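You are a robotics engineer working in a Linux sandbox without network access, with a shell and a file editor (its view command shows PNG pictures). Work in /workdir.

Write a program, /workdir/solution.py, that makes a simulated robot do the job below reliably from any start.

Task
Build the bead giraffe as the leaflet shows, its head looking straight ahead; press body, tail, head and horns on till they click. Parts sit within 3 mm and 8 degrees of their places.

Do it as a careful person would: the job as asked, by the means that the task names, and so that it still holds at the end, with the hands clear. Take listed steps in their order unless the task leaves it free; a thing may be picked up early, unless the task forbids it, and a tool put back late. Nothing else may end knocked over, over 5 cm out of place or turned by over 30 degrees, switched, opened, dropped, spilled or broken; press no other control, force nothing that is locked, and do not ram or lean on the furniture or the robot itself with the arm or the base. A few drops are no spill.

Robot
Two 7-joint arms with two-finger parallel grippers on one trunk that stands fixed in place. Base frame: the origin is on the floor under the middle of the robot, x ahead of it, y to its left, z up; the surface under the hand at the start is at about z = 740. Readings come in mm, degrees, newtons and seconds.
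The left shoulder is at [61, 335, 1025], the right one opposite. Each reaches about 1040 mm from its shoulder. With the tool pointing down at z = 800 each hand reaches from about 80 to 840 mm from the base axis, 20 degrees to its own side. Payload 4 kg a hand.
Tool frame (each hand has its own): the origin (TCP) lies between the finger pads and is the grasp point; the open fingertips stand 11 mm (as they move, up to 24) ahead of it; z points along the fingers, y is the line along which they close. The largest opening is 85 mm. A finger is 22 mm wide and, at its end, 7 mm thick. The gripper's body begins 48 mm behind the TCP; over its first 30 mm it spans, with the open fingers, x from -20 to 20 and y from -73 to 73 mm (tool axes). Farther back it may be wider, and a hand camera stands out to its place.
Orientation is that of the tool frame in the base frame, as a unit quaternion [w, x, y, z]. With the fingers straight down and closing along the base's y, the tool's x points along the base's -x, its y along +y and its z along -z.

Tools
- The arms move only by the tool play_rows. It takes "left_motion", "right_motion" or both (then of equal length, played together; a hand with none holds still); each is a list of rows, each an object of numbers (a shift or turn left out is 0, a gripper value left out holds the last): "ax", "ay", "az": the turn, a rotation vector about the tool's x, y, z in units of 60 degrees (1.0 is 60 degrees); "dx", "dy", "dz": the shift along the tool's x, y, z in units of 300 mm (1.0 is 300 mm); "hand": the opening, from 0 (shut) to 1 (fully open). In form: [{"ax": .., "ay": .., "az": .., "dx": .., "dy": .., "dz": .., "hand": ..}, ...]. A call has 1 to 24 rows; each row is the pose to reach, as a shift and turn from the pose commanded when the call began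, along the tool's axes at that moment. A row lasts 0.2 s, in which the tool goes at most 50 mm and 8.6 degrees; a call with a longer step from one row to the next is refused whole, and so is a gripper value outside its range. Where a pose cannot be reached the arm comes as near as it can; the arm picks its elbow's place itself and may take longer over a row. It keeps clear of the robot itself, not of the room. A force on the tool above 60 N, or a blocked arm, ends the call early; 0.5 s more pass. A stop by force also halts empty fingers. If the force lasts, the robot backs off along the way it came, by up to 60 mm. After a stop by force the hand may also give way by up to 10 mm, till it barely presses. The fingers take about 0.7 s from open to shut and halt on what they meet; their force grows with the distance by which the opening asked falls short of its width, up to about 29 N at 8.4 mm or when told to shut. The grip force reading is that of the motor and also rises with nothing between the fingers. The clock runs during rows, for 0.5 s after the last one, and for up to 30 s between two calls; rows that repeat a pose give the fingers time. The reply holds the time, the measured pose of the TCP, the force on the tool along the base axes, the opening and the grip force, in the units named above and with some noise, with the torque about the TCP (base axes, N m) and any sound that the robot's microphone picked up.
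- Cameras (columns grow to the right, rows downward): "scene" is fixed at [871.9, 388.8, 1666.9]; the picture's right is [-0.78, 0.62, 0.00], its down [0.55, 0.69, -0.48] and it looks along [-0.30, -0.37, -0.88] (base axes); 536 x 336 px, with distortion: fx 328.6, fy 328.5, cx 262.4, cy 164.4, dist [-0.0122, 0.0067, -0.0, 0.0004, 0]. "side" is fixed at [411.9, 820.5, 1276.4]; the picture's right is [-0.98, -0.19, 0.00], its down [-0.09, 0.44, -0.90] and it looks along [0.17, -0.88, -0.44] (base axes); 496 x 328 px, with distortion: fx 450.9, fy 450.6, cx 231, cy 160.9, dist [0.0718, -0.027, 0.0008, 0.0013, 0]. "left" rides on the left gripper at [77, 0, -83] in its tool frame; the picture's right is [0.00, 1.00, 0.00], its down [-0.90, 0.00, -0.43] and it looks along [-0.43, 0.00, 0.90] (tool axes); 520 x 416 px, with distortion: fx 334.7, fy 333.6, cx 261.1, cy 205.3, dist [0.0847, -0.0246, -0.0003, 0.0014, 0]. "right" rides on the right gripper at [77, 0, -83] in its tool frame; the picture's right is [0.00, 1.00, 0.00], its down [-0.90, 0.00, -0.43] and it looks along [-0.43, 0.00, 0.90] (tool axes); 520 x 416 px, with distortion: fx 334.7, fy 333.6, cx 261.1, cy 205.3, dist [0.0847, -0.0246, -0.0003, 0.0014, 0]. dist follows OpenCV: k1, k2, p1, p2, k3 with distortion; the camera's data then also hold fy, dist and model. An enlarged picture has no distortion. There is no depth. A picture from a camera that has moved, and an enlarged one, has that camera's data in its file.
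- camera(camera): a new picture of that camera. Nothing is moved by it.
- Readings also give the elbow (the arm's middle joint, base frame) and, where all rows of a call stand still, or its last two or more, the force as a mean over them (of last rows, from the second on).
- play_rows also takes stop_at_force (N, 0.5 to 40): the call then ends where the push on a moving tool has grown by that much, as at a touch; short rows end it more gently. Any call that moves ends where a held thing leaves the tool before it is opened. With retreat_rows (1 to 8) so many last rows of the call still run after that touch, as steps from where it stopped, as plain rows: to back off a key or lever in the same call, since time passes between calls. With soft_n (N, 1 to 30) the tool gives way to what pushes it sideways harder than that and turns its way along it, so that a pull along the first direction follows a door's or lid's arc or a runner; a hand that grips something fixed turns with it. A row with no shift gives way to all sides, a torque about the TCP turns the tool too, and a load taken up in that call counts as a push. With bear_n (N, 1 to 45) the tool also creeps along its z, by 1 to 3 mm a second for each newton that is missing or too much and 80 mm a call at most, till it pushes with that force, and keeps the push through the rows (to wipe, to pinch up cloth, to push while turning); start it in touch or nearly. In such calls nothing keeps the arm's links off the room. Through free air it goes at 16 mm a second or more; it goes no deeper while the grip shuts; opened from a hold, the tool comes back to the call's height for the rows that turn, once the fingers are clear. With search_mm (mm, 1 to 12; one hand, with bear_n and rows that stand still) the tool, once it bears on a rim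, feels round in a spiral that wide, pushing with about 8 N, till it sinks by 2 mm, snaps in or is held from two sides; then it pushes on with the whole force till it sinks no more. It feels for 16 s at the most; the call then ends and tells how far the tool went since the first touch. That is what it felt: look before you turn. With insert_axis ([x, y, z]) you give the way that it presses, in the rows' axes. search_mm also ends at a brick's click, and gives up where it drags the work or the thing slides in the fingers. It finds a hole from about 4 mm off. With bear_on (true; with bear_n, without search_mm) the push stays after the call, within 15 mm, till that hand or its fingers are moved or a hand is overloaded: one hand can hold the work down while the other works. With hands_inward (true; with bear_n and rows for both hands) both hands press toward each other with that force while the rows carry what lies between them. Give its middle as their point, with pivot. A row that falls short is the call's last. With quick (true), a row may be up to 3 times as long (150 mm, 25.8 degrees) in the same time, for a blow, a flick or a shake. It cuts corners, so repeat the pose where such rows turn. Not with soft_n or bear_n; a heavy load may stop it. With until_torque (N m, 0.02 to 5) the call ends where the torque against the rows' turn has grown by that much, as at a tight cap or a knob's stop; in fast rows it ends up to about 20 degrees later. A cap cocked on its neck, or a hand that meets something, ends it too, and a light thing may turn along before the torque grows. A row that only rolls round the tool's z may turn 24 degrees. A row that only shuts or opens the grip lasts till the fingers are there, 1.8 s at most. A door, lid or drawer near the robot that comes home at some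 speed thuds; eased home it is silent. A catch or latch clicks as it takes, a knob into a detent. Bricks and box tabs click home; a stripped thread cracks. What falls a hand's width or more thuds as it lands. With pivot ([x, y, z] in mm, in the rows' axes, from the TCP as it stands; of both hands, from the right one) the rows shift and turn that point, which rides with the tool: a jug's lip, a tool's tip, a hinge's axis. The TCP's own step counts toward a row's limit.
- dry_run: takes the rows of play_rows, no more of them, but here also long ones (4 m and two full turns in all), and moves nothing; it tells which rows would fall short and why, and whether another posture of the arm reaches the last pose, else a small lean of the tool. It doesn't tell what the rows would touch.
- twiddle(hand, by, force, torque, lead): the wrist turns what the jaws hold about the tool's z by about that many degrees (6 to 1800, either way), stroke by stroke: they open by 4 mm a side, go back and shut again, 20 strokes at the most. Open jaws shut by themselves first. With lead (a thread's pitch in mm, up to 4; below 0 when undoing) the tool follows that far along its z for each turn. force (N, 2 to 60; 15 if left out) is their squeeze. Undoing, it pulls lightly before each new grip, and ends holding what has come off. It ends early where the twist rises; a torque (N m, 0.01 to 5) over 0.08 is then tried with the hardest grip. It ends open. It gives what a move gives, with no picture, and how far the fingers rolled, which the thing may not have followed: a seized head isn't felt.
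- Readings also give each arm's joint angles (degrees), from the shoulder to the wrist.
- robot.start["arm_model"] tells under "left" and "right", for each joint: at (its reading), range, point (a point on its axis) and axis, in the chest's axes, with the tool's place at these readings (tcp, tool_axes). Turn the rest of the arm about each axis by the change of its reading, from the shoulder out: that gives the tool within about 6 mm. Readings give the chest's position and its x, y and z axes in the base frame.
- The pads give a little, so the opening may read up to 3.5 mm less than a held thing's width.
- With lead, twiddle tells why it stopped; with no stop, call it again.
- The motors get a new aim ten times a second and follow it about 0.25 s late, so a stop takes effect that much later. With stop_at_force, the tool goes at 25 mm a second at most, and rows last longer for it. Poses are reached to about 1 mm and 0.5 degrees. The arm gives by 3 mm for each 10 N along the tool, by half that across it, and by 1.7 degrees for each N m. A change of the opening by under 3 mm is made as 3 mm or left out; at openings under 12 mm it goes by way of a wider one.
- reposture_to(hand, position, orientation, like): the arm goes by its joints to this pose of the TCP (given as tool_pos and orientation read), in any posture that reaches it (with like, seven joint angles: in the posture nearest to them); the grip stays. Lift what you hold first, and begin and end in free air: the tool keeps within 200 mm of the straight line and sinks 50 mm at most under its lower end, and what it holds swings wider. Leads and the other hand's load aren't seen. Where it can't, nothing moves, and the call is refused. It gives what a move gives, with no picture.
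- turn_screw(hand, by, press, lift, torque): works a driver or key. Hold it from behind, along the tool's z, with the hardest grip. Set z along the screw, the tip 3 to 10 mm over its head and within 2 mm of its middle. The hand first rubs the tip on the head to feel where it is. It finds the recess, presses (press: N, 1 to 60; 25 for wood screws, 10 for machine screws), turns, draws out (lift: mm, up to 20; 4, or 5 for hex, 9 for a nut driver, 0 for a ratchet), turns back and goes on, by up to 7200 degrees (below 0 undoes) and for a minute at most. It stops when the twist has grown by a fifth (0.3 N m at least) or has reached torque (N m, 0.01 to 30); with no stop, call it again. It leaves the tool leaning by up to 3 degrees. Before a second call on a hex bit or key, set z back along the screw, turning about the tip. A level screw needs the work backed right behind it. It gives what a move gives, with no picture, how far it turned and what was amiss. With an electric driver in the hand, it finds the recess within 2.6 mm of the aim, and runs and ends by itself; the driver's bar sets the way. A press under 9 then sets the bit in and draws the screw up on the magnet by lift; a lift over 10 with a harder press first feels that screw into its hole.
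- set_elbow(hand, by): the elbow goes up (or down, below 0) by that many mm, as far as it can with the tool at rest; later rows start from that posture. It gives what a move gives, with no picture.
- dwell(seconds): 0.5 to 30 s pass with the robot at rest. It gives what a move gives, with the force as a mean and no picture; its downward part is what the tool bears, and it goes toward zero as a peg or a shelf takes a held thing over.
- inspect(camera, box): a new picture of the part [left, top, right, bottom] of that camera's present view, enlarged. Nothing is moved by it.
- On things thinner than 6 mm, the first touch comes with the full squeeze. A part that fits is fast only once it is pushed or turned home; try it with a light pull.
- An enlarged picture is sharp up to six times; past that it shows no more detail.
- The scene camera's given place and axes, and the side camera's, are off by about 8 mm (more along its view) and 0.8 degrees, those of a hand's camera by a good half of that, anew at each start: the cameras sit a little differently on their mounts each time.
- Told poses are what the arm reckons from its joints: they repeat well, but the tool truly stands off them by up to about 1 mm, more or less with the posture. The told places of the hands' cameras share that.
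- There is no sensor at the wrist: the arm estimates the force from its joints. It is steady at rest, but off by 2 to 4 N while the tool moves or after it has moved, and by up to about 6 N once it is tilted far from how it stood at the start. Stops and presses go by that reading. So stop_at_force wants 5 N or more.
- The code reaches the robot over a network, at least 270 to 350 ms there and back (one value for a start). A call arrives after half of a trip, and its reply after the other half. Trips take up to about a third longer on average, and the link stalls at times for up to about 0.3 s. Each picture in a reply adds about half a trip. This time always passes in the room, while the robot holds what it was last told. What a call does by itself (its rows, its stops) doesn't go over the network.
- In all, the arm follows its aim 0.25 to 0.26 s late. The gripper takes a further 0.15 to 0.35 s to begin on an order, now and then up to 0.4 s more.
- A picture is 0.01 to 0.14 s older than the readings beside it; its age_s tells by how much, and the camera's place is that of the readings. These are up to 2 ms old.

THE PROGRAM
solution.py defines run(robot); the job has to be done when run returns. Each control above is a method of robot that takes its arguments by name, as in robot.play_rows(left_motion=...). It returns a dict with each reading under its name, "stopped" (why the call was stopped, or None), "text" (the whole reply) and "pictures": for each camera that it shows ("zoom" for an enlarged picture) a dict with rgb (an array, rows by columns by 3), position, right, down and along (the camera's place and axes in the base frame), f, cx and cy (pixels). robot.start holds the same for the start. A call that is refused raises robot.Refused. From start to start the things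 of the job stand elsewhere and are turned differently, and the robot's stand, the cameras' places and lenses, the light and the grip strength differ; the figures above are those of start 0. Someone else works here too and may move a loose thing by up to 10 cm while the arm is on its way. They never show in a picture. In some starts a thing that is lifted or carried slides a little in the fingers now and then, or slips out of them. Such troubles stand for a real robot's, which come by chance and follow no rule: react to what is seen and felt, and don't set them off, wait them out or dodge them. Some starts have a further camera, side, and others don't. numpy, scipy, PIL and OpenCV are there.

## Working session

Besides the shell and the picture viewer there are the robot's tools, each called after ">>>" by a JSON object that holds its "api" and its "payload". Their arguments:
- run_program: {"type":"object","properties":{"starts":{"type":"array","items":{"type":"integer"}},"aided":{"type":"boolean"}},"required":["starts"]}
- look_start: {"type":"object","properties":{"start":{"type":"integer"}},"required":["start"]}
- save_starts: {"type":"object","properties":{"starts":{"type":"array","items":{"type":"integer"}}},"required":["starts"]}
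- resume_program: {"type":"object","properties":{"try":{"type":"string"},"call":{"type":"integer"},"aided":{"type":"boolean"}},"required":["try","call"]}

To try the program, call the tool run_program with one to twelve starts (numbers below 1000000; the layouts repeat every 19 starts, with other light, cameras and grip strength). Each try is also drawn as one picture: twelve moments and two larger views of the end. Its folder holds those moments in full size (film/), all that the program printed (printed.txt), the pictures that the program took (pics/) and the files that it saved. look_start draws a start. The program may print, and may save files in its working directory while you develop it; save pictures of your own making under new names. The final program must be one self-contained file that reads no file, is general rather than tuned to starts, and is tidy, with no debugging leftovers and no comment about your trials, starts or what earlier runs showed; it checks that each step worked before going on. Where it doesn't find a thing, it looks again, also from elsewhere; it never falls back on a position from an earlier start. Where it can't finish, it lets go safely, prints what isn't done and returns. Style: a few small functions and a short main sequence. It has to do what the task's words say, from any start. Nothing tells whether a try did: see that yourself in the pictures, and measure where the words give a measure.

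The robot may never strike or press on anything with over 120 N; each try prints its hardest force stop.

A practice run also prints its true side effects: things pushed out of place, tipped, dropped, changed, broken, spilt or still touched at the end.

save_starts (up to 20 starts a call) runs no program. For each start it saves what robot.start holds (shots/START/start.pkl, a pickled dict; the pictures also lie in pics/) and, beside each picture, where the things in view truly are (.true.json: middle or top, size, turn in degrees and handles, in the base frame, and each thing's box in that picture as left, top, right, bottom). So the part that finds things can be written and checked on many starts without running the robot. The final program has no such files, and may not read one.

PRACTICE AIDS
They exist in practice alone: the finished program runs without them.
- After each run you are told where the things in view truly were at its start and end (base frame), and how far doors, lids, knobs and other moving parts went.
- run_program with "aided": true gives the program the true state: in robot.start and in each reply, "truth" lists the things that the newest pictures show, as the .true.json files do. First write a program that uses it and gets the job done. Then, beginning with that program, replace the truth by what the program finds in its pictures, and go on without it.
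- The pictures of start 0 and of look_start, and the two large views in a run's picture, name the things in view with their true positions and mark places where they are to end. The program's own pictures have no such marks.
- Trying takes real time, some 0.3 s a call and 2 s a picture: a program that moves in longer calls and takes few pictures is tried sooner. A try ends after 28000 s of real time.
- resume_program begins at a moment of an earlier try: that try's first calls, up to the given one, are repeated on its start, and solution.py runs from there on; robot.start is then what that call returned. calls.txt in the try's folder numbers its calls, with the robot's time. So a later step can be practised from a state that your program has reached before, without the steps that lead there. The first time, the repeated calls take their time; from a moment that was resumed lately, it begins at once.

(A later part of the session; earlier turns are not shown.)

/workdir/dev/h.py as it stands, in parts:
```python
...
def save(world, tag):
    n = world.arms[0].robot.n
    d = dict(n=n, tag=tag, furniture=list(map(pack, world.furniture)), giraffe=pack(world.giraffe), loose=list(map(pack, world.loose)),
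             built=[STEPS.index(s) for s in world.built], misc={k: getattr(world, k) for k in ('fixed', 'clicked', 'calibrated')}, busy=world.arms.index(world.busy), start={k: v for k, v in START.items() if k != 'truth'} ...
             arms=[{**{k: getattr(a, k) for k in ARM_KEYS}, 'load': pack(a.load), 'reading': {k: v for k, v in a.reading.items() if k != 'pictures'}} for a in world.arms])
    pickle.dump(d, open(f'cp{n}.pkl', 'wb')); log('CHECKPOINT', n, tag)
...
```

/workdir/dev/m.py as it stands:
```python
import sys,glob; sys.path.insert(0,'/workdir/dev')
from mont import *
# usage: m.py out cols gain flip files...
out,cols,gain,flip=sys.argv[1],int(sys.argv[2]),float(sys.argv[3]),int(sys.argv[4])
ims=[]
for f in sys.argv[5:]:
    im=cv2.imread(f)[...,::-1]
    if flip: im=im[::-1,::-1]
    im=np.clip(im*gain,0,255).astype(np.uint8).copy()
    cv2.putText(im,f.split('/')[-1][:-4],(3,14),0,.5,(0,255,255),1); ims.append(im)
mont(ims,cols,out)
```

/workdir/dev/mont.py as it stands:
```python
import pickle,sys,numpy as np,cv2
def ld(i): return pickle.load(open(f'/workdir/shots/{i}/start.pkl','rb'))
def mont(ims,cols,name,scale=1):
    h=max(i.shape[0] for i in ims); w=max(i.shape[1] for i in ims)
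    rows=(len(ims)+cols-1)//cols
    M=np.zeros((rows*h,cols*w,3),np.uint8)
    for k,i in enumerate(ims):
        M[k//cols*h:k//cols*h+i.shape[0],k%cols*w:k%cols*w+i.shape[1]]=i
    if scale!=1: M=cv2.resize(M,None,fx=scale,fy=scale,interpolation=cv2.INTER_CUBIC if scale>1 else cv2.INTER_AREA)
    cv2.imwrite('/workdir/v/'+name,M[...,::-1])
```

```bash
cd /workdir; cat src/60_world.py src/20_shapes.py
```

```text
# ---------------------------------------------------------------- the table and what is on it

STOCK = Counter(body=1, block=1, head=1, hoof=4, leg=4, orange=3, yellow=3, horn=2, tail=1)
SURVEY = [(330, 460, 10), (520, 460, 10), (680, 440, 10), (660, 130, 10), (520, 130, 10), (330, 130, 10),
          (420, 180, 190), (570, 180, 190), (720, 180, 190), (720, 500, 190), (570, 520, 190), (420, 520, 190)]
TILES = [(0, 0, 325, 260), (195, 0, 520, 260)]
BASE_VIEWS = [(200, 28, 0), (290, 0, 0), (200, 0, 0), (110, 0, 0), (110, 28, 0), (20, 0, 15), (20, 28, -10)]
SURE, LIKELY, DOUBTFUL = 0.6, 0.4, 0.25


class World:
    def __init__(self, robot):
        self.arms = [Arm(robot, self, side) for side in ('left', 'right')]
        self.furniture = [Thing('unseen', pose(), [box((150, -700, 600), (1200, 700, TABLE + 150))]),
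                          Thing('unseen', pose((800, 0, TABLE), turn(-55 * Y)), [box((0, -700, -300), (450, 700, 0))])]
        self.giraffe, self.built, self.loose = None, [], []
        self.busy, self.calibrated = self.arms[0], False
        self.clicked = False  # whether the part that was put on last has been heard to click
        self.fixed = {'base'}  # what is not moved out of the way; the block may be, but only once

    @property
    def supports(self):
        return [self.furniture[1]] + [self.giraffe] * (self.giraffe is not None)

    def things(self):
        return self.loose + [self.giraffe] * (self.giraffe is not None)

    def obstacles(self):
        return self.furniture + self.things()

    def around(self, thing):
        return [other for other in self.things() if other is not thing and other.distance(thing.centre) < 150]

    def missing(self):
        return STOCK - Counter(thing.kind for thing in self.loose + self.built)

    def remove(self, thing):
        if thing is self.giraffe:
            self.giraffe = None
        else:
            self.loose.remove(thing)

    def add(self, thing):
        if thing.kind == 'base':
            self.giraffe = settle(thing, self.supports[:1], 8)
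        else:
            self.loose.append(settle(thing, self.supports, 8))
            self.fixed |= {thing.kind} & {'block'}

    def model(self, steps):
        """The giraffe as it is after these steps."""
        parts = [solid.shifted(step.seat) for step in steps for solid in SHAPES[step.kind]]
        return Thing('base', self.giraffe.pose, SHAPES['base'] + parts)

    def record(self, steps):
        self.built, self.giraffe = steps, self.model(steps)

    def use(self, arm):
        """Gets an arm ready, and the other one out of its way."""
        self.arms[arm is self.arms[0]].park()
        if arm.wound():
            arm.park()
        self.busy = arm
        return arm

    # -- taking pictures

    def survey(self, arm):
        """Pictures of the arm's side of the table."""
        views, side = [], self.use(arm).outward[1]
        for x, y, spin in SURVEY:
            places = [np.array([x, y * side, z]) for z in (1000, 1060)]
            leans = np.arange(0, 40, 6) + 18 * (x > 700)
            if arm.visit(pose(p, arm.leaning(spin * side, lean, p)) for p in places for lean in leans):
                views += [arm.picture(tile) for tile in TILES]
        return views

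    def orbit(self, arm, place, size, reach, angles):
        """Pictures of a place, one for each spin, lean and angle aside that the arm can take."""
        side = self.use(arm).outward[1]
        return [arm.zoom(place, size) for spin, lean, aside in angles
                if arm.visit(arm.viewpoint(arm.leaning(spin * side, tilt, place), place, far, 12, aside)
                             for far in (reach, reach + 70) for tilt in range(lean, 50, 7))]

    def look_over(self):
        """Calibrates the hand cameras and finds furniture, base and parts."""
        views = []
        for arm in self.arms:
            arm.correction = np.eye(4)
            own = self.survey(arm)
            arm.white = white_of(own)
            views += [view.develop() for view in own]
        base, furniture, places = find_base(views, SHAPES['base']), find_furniture(views), []
        for arm in self.arms:
            close = self.orbit(arm, base.centre + 37 * Z, 150, 270, BASE_VIEWS)
            base = calibrate(arm, base, close, furniture[1:2]) if len(close) > 2 else None
            if not base or match(base, close) < LIKELY:
                raise Trouble('the base was not seen well')
            places.append(base.centre)
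        if np.linalg.norm(places[0] - places[1]) > 6:
            raise Trouble('the base has moved')
        for arm, place in zip(self.arms, places):
            arm.offset = np.mean(places, 0) - place
            arm.aim = shifted(arm.aim, arm.offset)
        self.furniture, self.giraffe = find_furniture(views), base.at(shifted(base.pose, arm.offset))
        self.calibrated = True
        self.take_stock(views)

    def look_again(self):
        """Finds the giraffe and the loose parts anew."""
        views = [view for arm in self.arms for view in self.survey(arm)]
        guesses = [self.giraffe, find_base(views, self.giraffe.shape)] if self.giraffe else [find_base(views, SHAPES['base'])]
        found = max((recognise([guess], views, [], self.supports[:1]) for guess in guesses), key=lambda thing: thing.score)
        if found.score < DOUBTFUL:
            raise Trouble('the giraffe is not in sight')
        self.giraffe = settle(found, self.supports[:1])
        self.take_stock(views)

    def look_at_giraffe(self):
        views = self.orbit(self.busy, self.giraffe.centre + 37 * Z, 170, 270, BASE_VIEWS[2::2])
        found = recognise([self.giraffe], views, self.loose, self.supports[:1])
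        if found.score < LIKELY:
            raise Trouble('the base is not where it was')
        self.giraffe = settle(found, self.supports[:1])

    def look_closer(self, place, size=130):
        place = np.r_[place[:2], MAT + 10]
        arm = min(self.arms, key=lambda arm: np.linalg.norm(arm.shoulder - place))
        views = self.orbit(arm, place, size, 170 + size / 2, [(10, 20, 0), (70, 0, -15), (190, 0, 0), (250, 15, 15)])
        self.interpret(views, place[:2] + [[-0.6 * size], [0.6 * size]])

    # -- making sense of them

    def footprints(self, views, area):
        reach = np.ptp(area, axis=0).max() / 2 + 150
        near = [thing for thing in self.things() if np.abs(thing.centre[:2] - area.mean(0)).max() < reach]
        return Footprints(views, area, near, self.supports, self.furniture)

    def adopt(self, guesses, views, least):
        """Adds the best of the guesses to the loose things, if the views confirm it and its place is free."""
        thing = recognise(guesses, views, self.things(), self.supports)
        if thing and thing.score > least and all(other.distance(thing.centre) > 2 for other in self.obstacles()):
            self.loose.append(settle(thing, self.supports))

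    def interpret(self, views, area):
        """Checks the known things in an area against new views, and looks for further ones."""
        for thing in list(self.loose):
            if (np.clip(thing.centre[:2], *area) == thing.centre[:2]).all() and len(best_views(views, thing.centre, 3)) > 2:
                self.loose.remove(thing)
                self.adopt([thing], views, SURE if thing.kind in SMALL else LIKELY)
        for kind in ('body', 'block', 'head'):
            if self.missing()[kind]:
                self.adopt(self.footprints(views, area).guesses([kind], area.mean(0), np.inf), views, LIKELY)
        for spot in self.footprints(views, area).spots():
            prints = self.footprints(best_views(views, spot, 9), spot[:2] + [[-48], [48]])
            self.adopt(prints.guesses(SMALL, spot, 14), views, LIKELY)

    def take_stock(self, views):
        """Interprets a survey, and looks closer at doubtful things and, while parts are missing, at unexplained spots."""
        self.interpret(views, AREA)
        for thing in list(self.loose):
            if thing in self.loose and thing.kind in SMALL and thing.score < SURE:
                self.look_closer(thing.centre)
        visited = [np.zeros(3)]
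        while self.missing() and len(visited) < 12:
            spots = [spot for spot in self.footprints(views, AREA).spots() if np.linalg.norm(visited - spot, axis=1).min() > 30]
            if not spots:
                break
            visited.append(spots[0])
            self.look_closer(spots[0])


# ---------------------------------------------------------------- shapes

WARM, YELLOW, RED, WOOD, GREEN, GREY, PALE, DARK = range(8)


class Solid:
    """A convex solid, or with a normal a flat mark on a face; colour names the channel that shows it."""

    def __init__(self, points, colour, lathed=False, normal=None, weight=1.0, fur=0.0):
        self.points, self.colour, self.lathed, self.normal = points, colour, lathed, normal
        self.weight, self.fur = weight, fur
        self.middle, self.half = (points.max(0) + points.min(0)) / 2, np.ptp(points, axis=0) / 2

    def shifted(self, offset):
        return Solid(self.points + offset, self.colour, self.lathed, self.normal, self.weight, self.fur)

    def distance(self, points):
        """Signed distance of points to the box or cylinder around the solid."""
        q = np.abs(points - self.middle)
        if self.lathed:
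            q = np.stack([np.hypot(q[..., 0], q[..., 1]), q[..., 2]], -1)
        q = q - self.half[-q.shape[-1]:]
        return np.linalg.norm(np.maximum(q, 0), axis=-1) + np.minimum(q.max(-1), 0)

    def entry(self, origin, rays):
        """How far rays from an origin run before they enter that box or cylinder; infinite if they miss it."""
        start = origin - self.middle
        with np.errstate(all='ignore'):
            middle, half = -start / rays, self.half / np.abs(rays)
            if self.lathed:
                slope = (rays[:, :2] ** 2).sum(1, keepdims=True)
                middle[:, :2] = -rays[:, :2] @ start[:2, None] / slope
                half[:, :2] = np.sqrt(middle[:, :2] ** 2 - (start[:2] @ start[:2] - self.half[0] ** 2) / slope)
            near, far = (middle - half).max(1), (middle + half).min(1)
            return np.where((near < far) & (far > 0), near, np.inf)

    def skin(self, spacing, pad=0.0):
        """Points on the surface, as rows of x, y, z and a safety pad."""
        axes = [np.linspace(-1, 1, int(2 * h / spacing) + 2) for h in self.half]
        grid = np.stack(np.meshgrid(*axes), -1).reshape(-1, 3)
        grid = grid[np.abs(grid).max(1) > 0.999]
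        if self.lathed:
            grid[:, :2] = unit(grid[:, :2]) * np.abs(grid[:, :2]).max(1, keepdims=True)
        return np.c_[self.middle + grid * self.half, np.full(len(grid), pad)]


def lathe(profile, colour, x=0, y=0, **more):
    a = np.radians(np.arange(0, 360, 12))
    rings = [np.c_[x + r * np.cos(a), y + r * np.sin(a), np.full(len(a), z)] for r, z in profile]
    return Solid(np.concatenate(rings), colour, True, **more)


def box(low, high, colour=DARK, chamfer=0, **more):
    low, high = np.array(low, float), np.array(high, float)
    signs = np.array(list(itertools.product((-1, 1), repeat=3)))
    corners = [(low + high) / 2 + signs * ((high - low) / 2 - chamfer * (1 - e)) for e in np.eye(3)]
    return Solid(np.concatenate(corners), colour, **more)


def hole(r, x, y, z, facing=1):
    return lathe([(r, z)], DARK, x, y, normal=facing * Z)


def rod(x, y, foot, top):
    return lathe([(3, foot), (3, top - 1), (2, top)], WOOD, x, y)


def pin():
    return lathe([(1.9, -PIN), (2.5, 0.6 - PIN), (2.5, 0)], WOOD)


def bead(r, height, colour):
    barrel = [(r - 0.9, 0), (r - 0.15, 3), (r - 0.15, height - 3), (r - 0.9, height)]
    return [lathe(barrel, colour), hole(3.35, 0, 0, height - 0.8), hole(3.35, 0, 0, 0.8, -1)]


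def ear(side):
    outline = [(-28, 10, 18), (-28, 10, 24), (-34, 13.5, 16), (-34, 13.5, 26), (-44, 19, 22)]
    return Solid(np.array([(x, side * (y + t), z) for x, y, z in outline for t in (-1, 1)], float), RED, weight=0.0)


PIN = 9.3
LEG_RODS = [(33, 19), (33, -19), (-33, 14), (-33, -14)]
NECK_ROD, TAIL_HOLE, HORN_HOLES, NECK_SOCKET = (33, 0), (-39, 0), [(-13, 10), (-13, -10)], (-13, 0)
BALL = [(9 * np.cos(a), 19.7 + 9 * np.sin(a)) for a in np.linspace(-1.5, 1.5, 13)]
SHAPES = {
    'base': [box((-69.7, -49.6, 0), (69.7, 49.6, 20), GREEN, 2, weight=0.3)]
            + [rod(x, y, 20, 94) for x, y in LEG_RODS]
            + [lathe([(2.4, 20)], YELLOW, 56.1, y, normal=Z) for y in (-25, 25)],
    'hoof': bead(10.5, 16, RED),
    'leg': bead(9, 45, YELLOW),
    'orange': bead(12, 16, RED),
    'yellow': bead(12, 16, YELLOW),
    'body': [box((-50.9, -27, 0), (50.9, 27, 36), WARM, 2.7), rod(*NECK_ROD, 36, 145), hole(2.7, *TAIL_HOLE, 36)]
            + [hole(3.3, x, y, 0, -1) for x, y in LEG_RODS],
    'head': [box((-28.8, -17.7, 0), (28.8, 17.7, 28), WARM, 2.4), box((11.7, -17.7, 0), (28.8, 17.7, 28), RED, 2.4),
             ear(1), ear(-1), hole(3.2, *NECK_SOCKET, 0, -1)] + [hole(2.7, x, y, 28) for x, y in HORN_HOLES],
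    'horn': [lathe([(4.5, 9.5), (6.1, 12.4), (6.1, 19), (4.2, 21.6), (0.5, 22.8)], RED),
             lathe([(4, 0), (4, 9.5)], RED), pin()],
    'tail': [lathe(BALL, RED, weight=0.5, fur=2.3), lathe([(4.5, 0), (4.5, 10)], YELLOW), pin()],
    'block': [box((-65, -20, 0), (65, 20, 16), WARM, 1, weight=0.3)] + [hole(2.9, x, 0, 16) for x in (-45, 0, 45)],
}
BEADS, PEGS = ('hoof', 'leg', 'orange', 'yellow'), ('horn', 'tail')
SMALL = BEADS + PEGS


class Thing:
    """Solids at a pose; the first of them is its bulk. The score tells how well pictures confirmed it."""

    def __init__(self, kind, T, shape=None):
        self.kind, self.pose, self.shape, self.score = kind, T, shape or SHAPES[kind], 0.0
        self.solids = [s for s in self.shape if s.normal is None]
        self.bulk = self.solids[0]

    @property
    def centre(self):
        return point(self.pose, self.bulk.middle)

    def at(self, T):
        thing = copy.copy(self)
        thing.pose = T
        return thing

    def corners(self):
        return apply(self.pose, np.concatenate([s.points for s in self.solids]))

    def skin(self, spacing=7):
        points = np.concatenate([s.skin(spacing) for s in self.solids])
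        return np.c_[apply(self.pose, points[:, :3]), points[:, 3]]

    def distance(self, points):
        local = apply(inverse(self.pose), points)
        return np.min([s.distance(local) for s in self.solids], axis=0)


def entries(things, origin, rays):
    """For each solid of the things, the solid and where rays from an origin enter it."""
    for thing in things:
        start, local = point(inverse(thing.pose), origin), rays @ thing.pose[:3, :3]
        for solid in thing.solids:
            yield solid, solid.entry(start, local)


def in_sight(points, eye, things):
    depths = np.linalg.norm(points - eye, axis=1)
    return np.all([entry > depths - 2.5 for _, entry in entries(things, eye, unit(points - eye))], axis=0)


def fingertip(opening):
    """How far the fingertips stand ahead of the TCP."""
    return np.sqrt(57.15 ** 2 - (opening / 2 - 5.7) ** 2) - 33.0


def finger_solids(opening):
    """Pad, fingertip, link and knuckle of one finger, then of the other, in the tool frame."""
    y, tip = opening / 2, fingertip(opening)
    finger = [box((-11, y, tip - 37.5), (11, y + 7.5, tip)),
              box((-7, y + 7, tip - 42), (7, y + 13, tip - 6)),
              box((-14, y + 3, tip - 58), (14, y + 31, tip - 40)),
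              box((-19, y * 0.6 + 4, -98), (19, 64 + y / 5, tip - 58))]
    return finger + [Solid(solid.points * [1, -1, 1], DARK) for solid in finger]


def hand_skin(opening, pads=True, cache={}):
    """Points on the hand and wrist in the tool frame."""
    key = round(opening), pads
    if key not in cache:
        fingers = zip(finger_solids(key[0]), (5, 7, 10, 16) * 2, (0, 1, 2, 4) * 2)
        cache[key] = np.concatenate([solid.skin(spacing, pad) for solid, spacing, pad in fingers if pads or pad] + [
            box((-15, -25, -98), (15, 25, -48)).skin(10, 2),
            lathe([(39, -145), (39, -96)], DARK).skin(18, 6),
            box((-58, -20, -120), (-36, 20, -78)).skin(16, 6),
            box((36, -15, -122), (102, 15, -74)).skin(16, 8),
            box((40, -48, -178), (92, 48, -148)).skin(24, 12),
            lathe([(48, -355), (48, -145)], DARK).skin(32, 18)])
    return cache[key]


def clearance(poses, points, things, most=30):
    """For each pose, the least gap between the padded points and the things."""
    where = apply(np.reshape(poses, (-1, 4, 4)), points[:, :3])
    flat, pads = where.reshape(-1, 3), np.tile(points[:, 3], len(where))
    gaps = np.full(len(flat), float(most))
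    for thing in things:
        corners = thing.corners()
        low, high = corners.min(0) - most, corners.max(0) + most
        near = np.flatnonzero(flat[:, 2] < high[2])
        near = near[((flat[near] > low) & (flat[near] < high)).all(1)]
        if len(near):
            gaps[near] = np.minimum(gaps[near], thing.distance(flat[near]) - pads[near])
    return gaps.reshape(len(where), -1).min(1)
```

```bash
cd /workdir/runs/049_start84; ls pics | sort -n | tail -42 | tr '\n' ' '; python3 ../../dev/m.py a.png 6 1 1 $(ls pics/*.png | awk -F/ '{print $2}' | sort -n | tail -54 | head -36 | sed 's#^#pics/#'); python3 -c "
from PIL import Image
im=Image.open('/workdir/v/a.png'); print(im.size)
w=1900; im.resize((w,int(im.size[1]*w/im.size[0]))).save('/workdir/v/a.png')"
```

```text
856_zoom.json 856_zoom.png 869_zoom.json 869_zoom.png 872_zoom.json 872_zoom.png 876_zoom.json 876_zoom.png 879_zoom.json 879_zoom.png 883_zoom.json 883_zoom.png 886_zoom.json 886_zoom.png 890_zoom.json 890_zoom.png 893_zoom.json 893_zoom.png 897_zoom.json 897_zoom.png 900_zoom.json 900_zoom.png 904_zoom.json 904_zoom.png 907_zoom.json 907_zoom.png 912_zoom.json 912_zoom.png 915_zoom.json 915_zoom.png 919_zoom.json 919_zoom.png 922_zoom.json 922_zoom.png 926_zoom.json 926_zoom.png 929_zoom.json 929_zoom.png 933_zoom.json 933_zoom.png 936_zoom.json 936_zoom.png (3120, 2502)
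```

View /workdir/v/a.png

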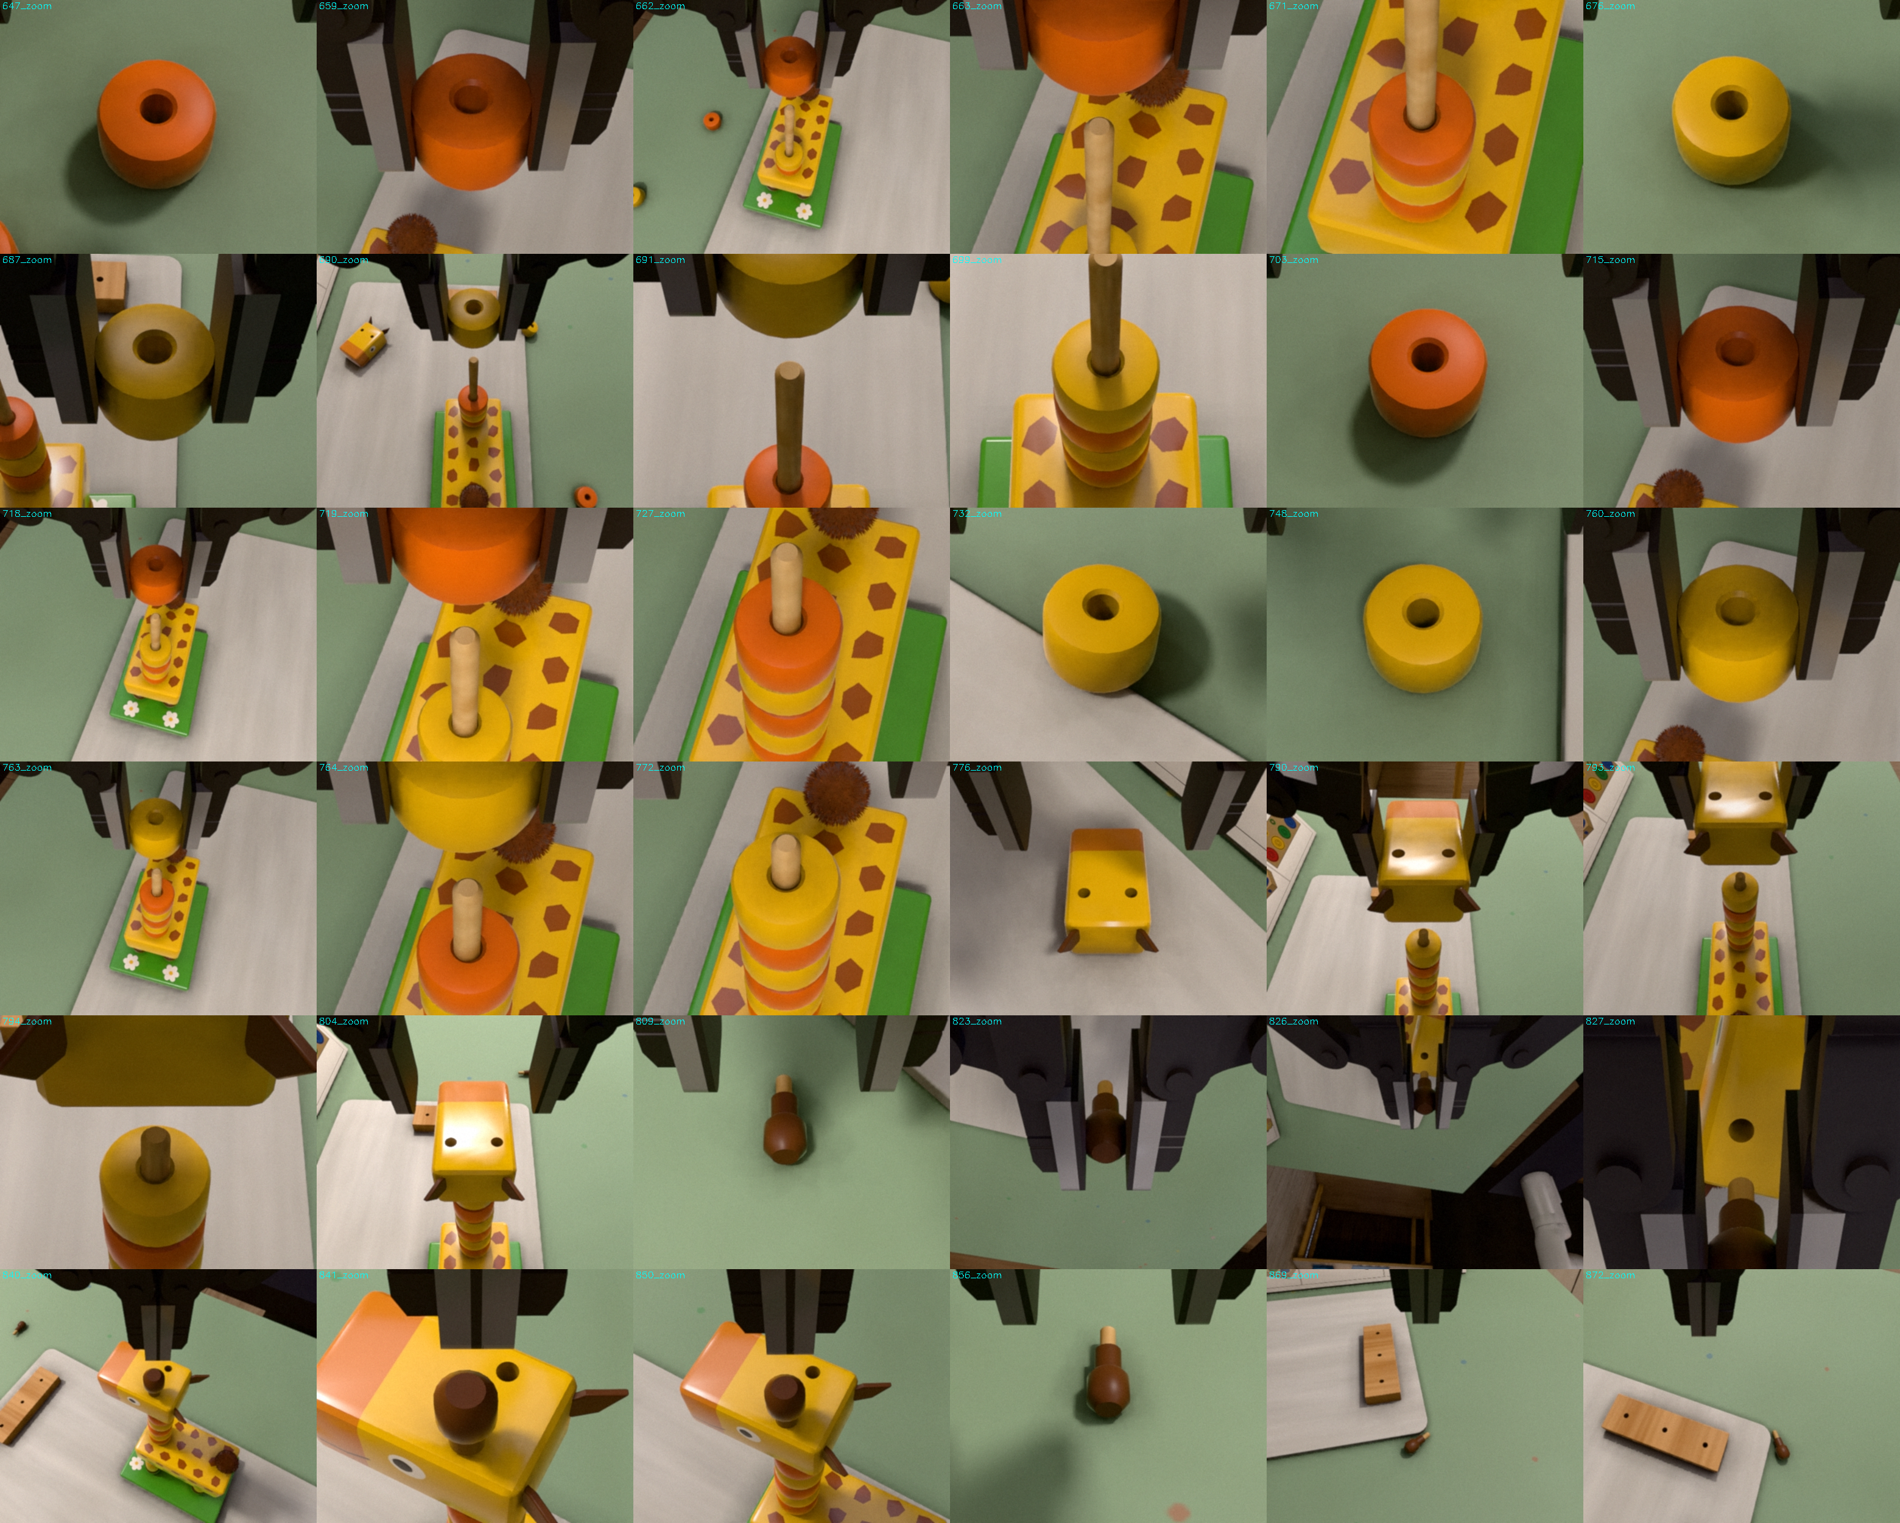

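```bash
cd /workdir; sed -n 790,806p runs/049_start84/calls.txt; cat src/30_arm.py; cat src/10_geometry.py
```

```text
790 1577.4 s play_rows
791 1577.8 s dry_run
792 1582.7 s play_rows
793 1587.5 s play_rows
794 1588.8 s play_rows
795 1589.1 s inspect
796 1591.4 s play_rows
797 1594.1 s play_rows
798 1595.9 s play_rows
799 1598.2 s play_rows
800 1598.6 s dry_run
801 1603.5 s play_rows
802 1606.0 s play_rows
803 1607.5 s play_rows
804 1607.8 s dry_run
805 1612.7 s play_rows
806 1617.2 s play_rows
# ---------------------------------------------------------------- arms

UPPER_ARM, FOREARM, WRIST = 421.0, 314.5, 309.5
AT_EASE = [-85, 35, -105, 103, 35, 90, 85]  # joint angles of a parked arm
FLANGE = pose(WRIST * Z, turn(180 * Z))  # the tool as seen from the wrist's last joint


def rows_from(start, poses, opening=None):
    rows, turned = [], np.zeros(3)
    for T in poses:
        step = inverse(start) @ T
        short = turn_of(step[:3, :3])
        turned = min(short, short - 360 * unit(short), key=lambda v: np.linalg.norm(v - turned))
        values = [*(step[:3, 3] / 300), *(turned / 60)]
        rows.append(dict(zip(('dx', 'dy', 'dz', 'ax', 'ay', 'az'), map(float, values))))
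        if opening is not None:
            rows[-1]['hand'] = float(np.clip(opening / 85, 0, 1))
    return rows


def wrapped(degrees):
    return (degrees + 180) % 360 - 180


def wrist_near(angles, others):
    """Of the wrist angles that give the same turn of the hand as these, the ones nearest to others."""
    alike = [others + wrapped(these - others) for these in (angles, angles * (1, -1, 1) + (180, 0, 180))]
    return min(alike, key=lambda these: np.abs(these - others) @ (1, 0.5, 0))


class Arm:
    def __init__(self, robot, world, side):
        self.robot, self.world, self.side = robot, world, side
        self.outward = Y if side == 'left' else -Y
        self.reading, self.offset = robot.start, np.zeros(3)
        self.shoulder = np.add(robot.start['chest position'], robot.start['arm_model'][side]['point'][1])
        self.aim, self.readings = self.pose, 1  # the commanded pose, and how many readings vouch for it
        picture = robot.start['pictures'][side]
        self.mount = inverse(self.pose) @ camera_pose(picture)
        self.lens = picture['f'], np.array([picture['cx'], picture['cy']]), np.array(picture['rgb'].shape[1::-1])
        self.correction = np.eye(4)
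        self.white = np.ones(3)
        self.load = None  # the held thing, posed in the tool frame
        self.source, self.width = None, 0  # the hand's pose and opening when it took that thing
        self.tried = []  # poses that were tried for the present step

    def read(self, name):
        return np.array(self.reading[f'{self.side}_{name}'], float)

    @property
    def pose(self):
        R = Rotation.from_quat(np.roll(self.read('orientation'), -1)).as_matrix()
        return pose(self.read('tool_pos') + self.offset, R)

    @property
    def opening(self):
        return float(self.read('opening'))

    def fingers(self, T):
        return Thing('fingers', T, finger_solids(self.opening))

    def held(self, T):
        """The held thing as it lies in the room when the hand is at a pose."""
        return self.load.at(T @ self.load.pose)

    # -- reach

    def elbow(self, T):
        """Where the elbow will be about, and the distance from shoulder to wrist."""
        line = T[..., :3, 3] - WRIST * T[..., :3, 2] - self.shoulder
        span = np.linalg.norm(line, axis=-1, keepdims=True)
        along = (UPPER_ARM ** 2 - FOREARM ** 2 + span ** 2) / (2 * span)
        across = unit(np.cross(Z, line)) * self.outward[1]
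        up = unit(Z - unit(line) * unit(line)[..., 2:])
        height = np.sqrt(np.maximum(UPPER_ARM ** 2 - along ** 2, 100))
        return self.shoulder + unit(line) * along + height * (0.9 * up + 0.436 * across), span[..., 0]

    def strain(self, T):
        """0 where the arm is at ease, rising as it nears its limits, the trunk or the table, and infinite beyond."""
        elbow, span = self.elbow(T)
        wrist = T[..., :3, 3] - WRIST * T[..., :3, 2]
        bend = angle(wrist - elbow, T[..., :3, 2])
        local = np.einsum('...i,...ij->...j', wrist - elbow, T[..., :3, :3])
        roll = np.abs(np.degrees(np.arctan2(local[..., 1], local[..., 0])))
        slack = np.stack([(726 - span) / 35, (span - 290) / 60, (114 - bend) / 12, (bend - 12) / 20, (172 - roll) / 20,
                          (wrist[..., 0] - 100) / 90, (wrist[..., 2] - TABLE - 95) / 50])
        return np.where(slack.min(0) > 0, (np.maximum(1 - slack, 0) ** 2).sum(0), np.inf)

    def forearm(self, T):
        """The forearm's frame at the wrist, as it will be about when the hand is at a pose."""
        elbow, wrist = self.elbow(T)[0], point(T, -WRIST * Z)
        along, hinge = unit(wrist - elbow), unit(np.cross(elbow - self.shoulder, wrist - elbow))
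        return pose(wrist, np.c_[np.cross(hinge, along), hinge, along])

    def posture(self, angles):
        """The hand's pose at these joint angles."""
        model, T = self.robot.start['arm_model'][self.side], pose(self.robot.start['chest position'])
        for p, axis, by in zip(np.array(model['point']), np.array(model['axis']), np.subtract(angles, model['at'])):
            T = T @ pose(p, turn(by * axis)) @ pose(-p)
        return T @ pose(model['tcp'], Rotation.from_matrix(np.transpose(model['tool_axes'])).as_matrix())

    def leaning(self, spin, lean, place):
        """The hand's frame with its wrist leaning toward the shoulder, as seen from a place."""
        return hand_frame(spin, unit(np.cross(Z, self.shoulder - place)) * lean)

    # -- moving

    def call(self, poses, opening=None, **options):
        """Plays poses as rows and keeps track of the commanded pose; returns why it was stopped, if it was."""
        try:
            self.reading = self.robot.play_rows(**{self.side + '_motion': rows_from(self.aim, poses, opening)}, **options)
        except self.robot.Refused as refusal:
            raise Trouble(f'a move was refused: {refusal}')
        self.world.clicked |= bool(re.search('heard:.*(snap|click)', self.reading['text']))
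        miss = inverse(poses[-1]) @ self.pose
        if self.reading['stopped'] or np.linalg.norm(miss[:3, 3]) > 2.5:
            self.aim, self.readings = self.pose, 0
        else:
            self.readings = min(self.readings + 1, 6)
            self.aim = poses[-1] @ pose(miss[:3, 3] / self.readings, turn(turn_of(miss[:3, :3]) / self.readings))
        if self.load and self.opening < self.width - 3.5:
            raise Trouble(f'the {self.load.kind} slipped', self.pose[:3, 3])
        return self.reading['stopped']

    def follow(self, poses, retrace=True):
        """Plays poses; where the arm cannot follow them, it goes back the way it came."""
        poses = [self.aim] + poses + poses[-1:]
        for i in range(1, len(poses), 20):
            if self.call(poses[i:i + 20]):
                raise Trouble(f"the {self.side} arm was stopped: {self.reading['stopped']}", self.pose[:3, 3])
            misses = np.abs((self.pose - poses[:i + 20]) * (100, 100, 100, 1)).max((1, 2))
            if misses[-1] > 20:
                passed = poses[:misses.argmin()][::-1]
                if retrace and passed:
                    self.follow(self.line(passed[0]) + passed, retrace=False)
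                raise Trouble(f'the {self.side} arm fell short', look=False)

    def line(self, goal, millimetres=30):
        return sampled(straight(self.aim, goal), millimetres, 6, ease=True)

    def glide(self, goal, millimetres=30):
        self.follow(self.line(goal, millimetres))

    def feel(self, goal, force, millimetres):
        """Moves straight to a goal unless the tool meets something; returns the distance that is left."""
        poses, way = self.line(goal, millimetres), unit(goal[:3, 3] - self.aim[:3, 3])
        for i in range(0, len(poses), 24):
            if self.call(poses[i:i + 24], stop_at_force=force):
                break
        return (goal[:3, 3] - self.pose[:3, 3]) @ way

    def push(self, most, lowest):
        """From a touch, presses straight down, harder and harder, until something clicks or a force or height is reached."""
        idle, start, goal = self.read('contact_force'), self.pose, self.aim
        for _ in range(16):
            force, drift = self.read('contact_force') - idle, self.pose[:3, 3] - start[:3, 3]
            if self.world.clicked or force[2] > most or self.pose[2, 3] < lowest:
                break
            goal = shifted(goal, (0.15 * force - 0.8 * drift) * (1, 1, 0) - 3.2 * Z)
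            if self.call([goal] * 3):
                break
            self.aim = goal

    def grip(self, opening):
        self.call([self.aim] * 3, opening)

    def in_reach(self, poses):
        if len(poses) > 24:
            poses = [poses[i] for i in np.linspace(0, len(poses) - 1, 24).round().astype(int)]
        try:
            reply = self.robot.dry_run(**{self.side + '_motion': rows_from(self.aim, poses)})
        except self.robot.Refused:
            return False
        return 'fall short' not in reply['text']

    def skin(self):
        hand = hand_skin(self.opening)
        return hand if self.load is None else np.concatenate([hand, self.load.skin()])

    def sweep(self, a, b, turns):
        """The path on which the wrist goes straight and its three joints turn evenly, the last one by further full turns."""
        forearm = straight(self.forearm(a), self.forearm(b))
        start, end = (Rotation.from_matrix((inverse(forearm(share)) @ T @ FLANGE)[:3, :3]).as_euler('ZYZ', degrees=True)
                      for share, T in enumerate((a, b)))
        start = wrist_near(start, self.read('joint angles')[4:] * (self.outward[1], 1, self.outward[1]))
        flipped = start[1] < 0
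        if flipped or abs(end[0] - start[0]) > 330:
            end = wrist_near(end, start)
        end[2] = wrapped(end[2]) + 360 * turns
        detour = 0 if flipped else max(min(abs(end[0] - start[0]), 110) - start[1] - end[1], 0) / 2  # a straight wrist may flip

        def path(share):
            first, bend, last = start + share * (end - start) + detour * np.sin(np.pi * share) * Y
            return forearm(share) @ pose(R=turn(first * Z) @ turn(bend * Y) @ turn(last * Z)) @ FLANGE

        return path if flipped or abs(end[2]) < 215 else None

    def ways(self, goal, turns, margin, aside):
        """Ways up, across and down to a goal, level ones first; they keep a margin from everything, save at cramped ends."""
        def gap(leg):
            return clearance(sampled(leg, 10, 5), points, things, 15).min()

        points, things, (low, high) = self.skin(), self.world.obstacles(), sorted((self.aim[2, 3], goal[2, 3]))
        room = min(clearance([self.aim, goal], points, things).min() - 1, margin)
        for height in (high, *np.arange(high + 40, 1200, 40), *np.arange(high - 40, low, -40)):
            stops = [self.aim, self.stepped_aside(self.aim, aside), self.stepped_aside(goal, aside), goal]
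            stops[2:2] = [self.drawn_in(shifted(T, max(height - T[2, 3], 0) * Z)) for T in stops[1:3]]
            across = self.sweep(*stops[2:4], turns)
            legs = [across if i == 2 else straight(a, b)
                    for i, (a, b) in enumerate(zip(stops, stops[1:])) if i == 2 or not np.allclose(a, b)]
            if across and all(gap(leg) >= (margin if leg is across else room) for leg in legs):
                yield legs

    def routes(self, goal):
        """A few ways to a goal for each sense in which the hand can turn; narrow ones only if there are no others."""
        for turns in (0, 1, -1):
            for margin, aside in ((12, 0), (8, 50), (4, 0)):
                legs = None
                for legs in itertools.islice(self.ways(goal, turns, margin, aside), 0, 10, 2):
                    yield legs
                if legs:
                    break

    def stepped_aside(self, T, by):
        """The pose, moved away from the giraffe if that is near."""
        away = (T[:3, 3] - self.world.giraffe.centre) * (1, 1, 0) if self.world.giraffe else 999 * X
        return shifted(T, by * unit(away) * (np.linalg.norm(away) < 250))

    def drawn_in(self, T):
        """The pose, moved toward the shoulder if it lies beyond the arm's length."""
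        while self.elbow(T)[1] > 726 and T[0, 3] > 300:
            T = shifted(T, 8 * unit(self.shoulder - T[:3, 3]) * (1, 1, 0))
        return T

    def spread(self, opening):
        """Sets the empty fingers, after rising as far as they need to move freely."""
        points = np.concatenate([hand_skin(width) for width in np.linspace(self.opening, opening, 8)])
        poses = [shifted(self.aim, height * Z) for height in range(0, 200, 20)]
        free = np.argmax(np.minimum(clearance(poses, points, self.world.obstacles()), 6))
        if free and not self.travel(poses[free]):
            raise Trouble(f'the {self.side} hand found no room for its fingers')
        self.grip(opening)

    def travel(self, goal, beyond=()):
        """Goes to a goal if there is a way, and the poses beyond it can be reached from there."""
        for legs in self.routes(goal):
            if self.in_reach([T for leg in legs for T in sampled(leg, 100, 25)] + list(beyond)):
                speed = (44, 7.6) if self.load is None else (36, 7)
                path = []
                for leg in legs:
                    path += path[-1:] + sampled(leg, *speed, ease=True)
                self.follow(path)
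                return True
        return False

    def wound(self):
        """Whether the shoulder joints have drifted toward their ends, or the wrist has flipped over."""
        yaw, pitch, roll, _, _, bend, _ = self.read('joint angles')
        return pitch < 3 or not -120 < yaw < 80 or not -145 < roll < 70 or bend < 0

    def unflip(self):
        """Bends a wrist that has flipped over back through its straight position."""
        angles = self.read('joint angles')
        self.follow(sampled(lambda share: self.posture(angles + share * (50 - angles[5]) * np.eye(7)[5]), 44, 7.6, ease=True))

    def park(self, afresh=False):
        """Takes the hand out to the side, and unwinds the arm there if need be."""
        goal = self.posture(AT_EASE)
        there = np.linalg.norm(self.pose[:3, 3] - goal[:3, 3]) < 10 or self.travel(goal)
        if not there and not self.travel(shifted(self.aim, max(1120 - self.aim[2, 3], 0) * Z)):
            raise Trouble(f'the {self.side} arm found no way back')
        if there and self.read('joint angles')[5] < 0:
            self.unflip()
            there, afresh = self.travel(goal), True
        if afresh or not there or self.wound():
            try:
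                self.reading = self.robot.reposture_to(
                    hand=self.side, position=goal[:3, 3].tolist(), like=AT_EASE,
                    orientation=np.roll(Rotation.from_matrix(goal[:3, :3]).as_quat(), 1).tolist())
            except self.robot.Refused as refusal:
                if not there:
                    raise Trouble(f'the {self.side} arm found no way back: {refusal}')
            self.aim, self.readings = self.pose, 1

    # -- looking

    def picture(self, box):
        reply = self.robot.inspect(camera=self.side, box=[float(b) for b in box])
        return View(reply['pictures']['zoom'], self)

    def zoom(self, target, size):
        """An enlarged picture that takes in a ball of the given size about a place."""
        f, centre, extent = self.lens
        q = point(inverse(self.pose @ self.mount @ self.correction), target)
        middle = centre + f * q[:2] / q[2]
        half = np.minimum(f * size / 2 * np.linalg.norm(q) / q[2] ** 2 * np.array([1.25, 1]), extent / 2)
        middle = np.clip(middle, half, extent - half)
        return self.picture([*(middle - half), *(middle + half)])

    def viewpoint(self, R, target, reach, ahead=18, aside=0):
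        """The pose that shows a place at these angles from the fingers' direction."""
        ray = unit(np.array([-np.tan(np.radians(ahead)), np.tan(np.radians(aside)), 1]))
        return pose(target - R @ (self.mount[:3, 3] + reach * ray), R)

    def visit(self, goals, margin=12):
        """Goes to the first of the goals that is free and can be reached."""
        for goal in goals:
            free = np.isfinite(self.strain(goal)) and clearance(goal, self.skin(), self.world.obstacles())[0] > margin
            if free and self.travel(goal):
                return True
        return False


"""Builds the bead giraffe.

Every part is a few convex solids. The hand cameras are calibrated on the giraffe's base, the
parts are found by fitting their outlines to pictures from several sides, and grasps, regrasps
and routes are picked by checking a model of the hand against these solids. Units are mm and
degrees; a pose is a 4 x 4 matrix in the base frame.
"""
import copy
import itertools
import re
from collections import Counter, namedtuple

import cv2
import numpy as np
from scipy import ndimage
from scipy.optimize import least_squares
from scipy.spatial.transform import Rotation

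X, Y, Z = np.eye(3)
DOWN = np.diag([-1.0, 1.0, -1.0])


class Trouble(Exception):
    """Something did not work out. As a rule the table has to be looked at again, first at the given place."""

    def __init__(self, message, place=None, look=True):
        super().__init__(message)
        self.place, self.look = place, look


# ---------------------------------------------------------------- poses

def turn(vector):
    return cv2.Rodrigues(np.radians(np.asarray(vector, float)))[0]


def turn_of(R):
    return Rotation.from_matrix(R).as_rotvec(degrees=True)


def pose(p=(0, 0, 0), R=np.eye(3)):
    T = np.eye(4)
    T[:3, :3], T[:3, 3] = R, p
    return T


def inverse(T):
    return pose(-T[:3, :3].T @ T[:3, 3], T[:3, :3].T)


def apply(T, points):
    return np.asarray(points) @ np.swapaxes(T[..., :3, :3], -1, -2) + (T[:, None, :3, 3] if T.ndim > 2 else T[:3, 3])


def point(T, p):
    return T[:3, :3] @ p + T[:3, 3]


def shifted(T, offset):
    return pose(T[:3, 3] + offset, T[:3, :3])


def unit(v):
    return v / (np.linalg.norm(v, axis=-1, keepdims=True) + 1e-12)


def angle(a, b):
    return np.degrees(np.arccos(np.clip((unit(a) * unit(b)).sum(-1), -1, 1)))


def swing(a, b):
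    """The rotation vector that takes direction a to direction b the shortest way."""
    return unit(np.cross(a, b) + 1e-9 * np.cross(a, [0.3, 0.9, 0.1])) * angle(a, b)


def hand_frame(spin, lean=(0, 0, 0)):
    return turn(lean) @ turn(spin * Z) @ DOWN


def straight(a, b):
    """The straight path from one pose to another, as a function of the share that is gone."""
    way = turn_of(b[:3, :3] @ a[:3, :3].T)
    return lambda share: pose(a[:3, 3] + share * (b - a)[:3, 3], turn(share * way) @ a[:3, :3])


def sampled(path, millimetres, degrees, ease=False):
    """Poses along a path that lie no farther apart than this."""
    shares = np.linspace(0, 1, 13)
    poses = np.array([path(share) for share in shares])
    shifts = np.linalg.norm(np.diff(poses[:, :3, 3], axis=0), axis=1)
    turns = np.linalg.norm(turn_of(poses[1:, :3, :3] @ poses[:-1, :3, :3].transpose(0, 2, 1)), axis=1)
    gone = np.r_[0, np.cumsum(np.maximum(shifts / millimetres, turns / degrees) + 1e-6)]
    steps = np.ones(int(gone[-1]) + 1)
    if ease and gone[-1] > 1:
        steps = np.r_[0.35, 0.7, steps[1:], 0.7, 0.35]
    return [path(share) for share in np.interp(np.cumsum(steps) / steps.sum() * gone[-1], gone, shares)]
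```

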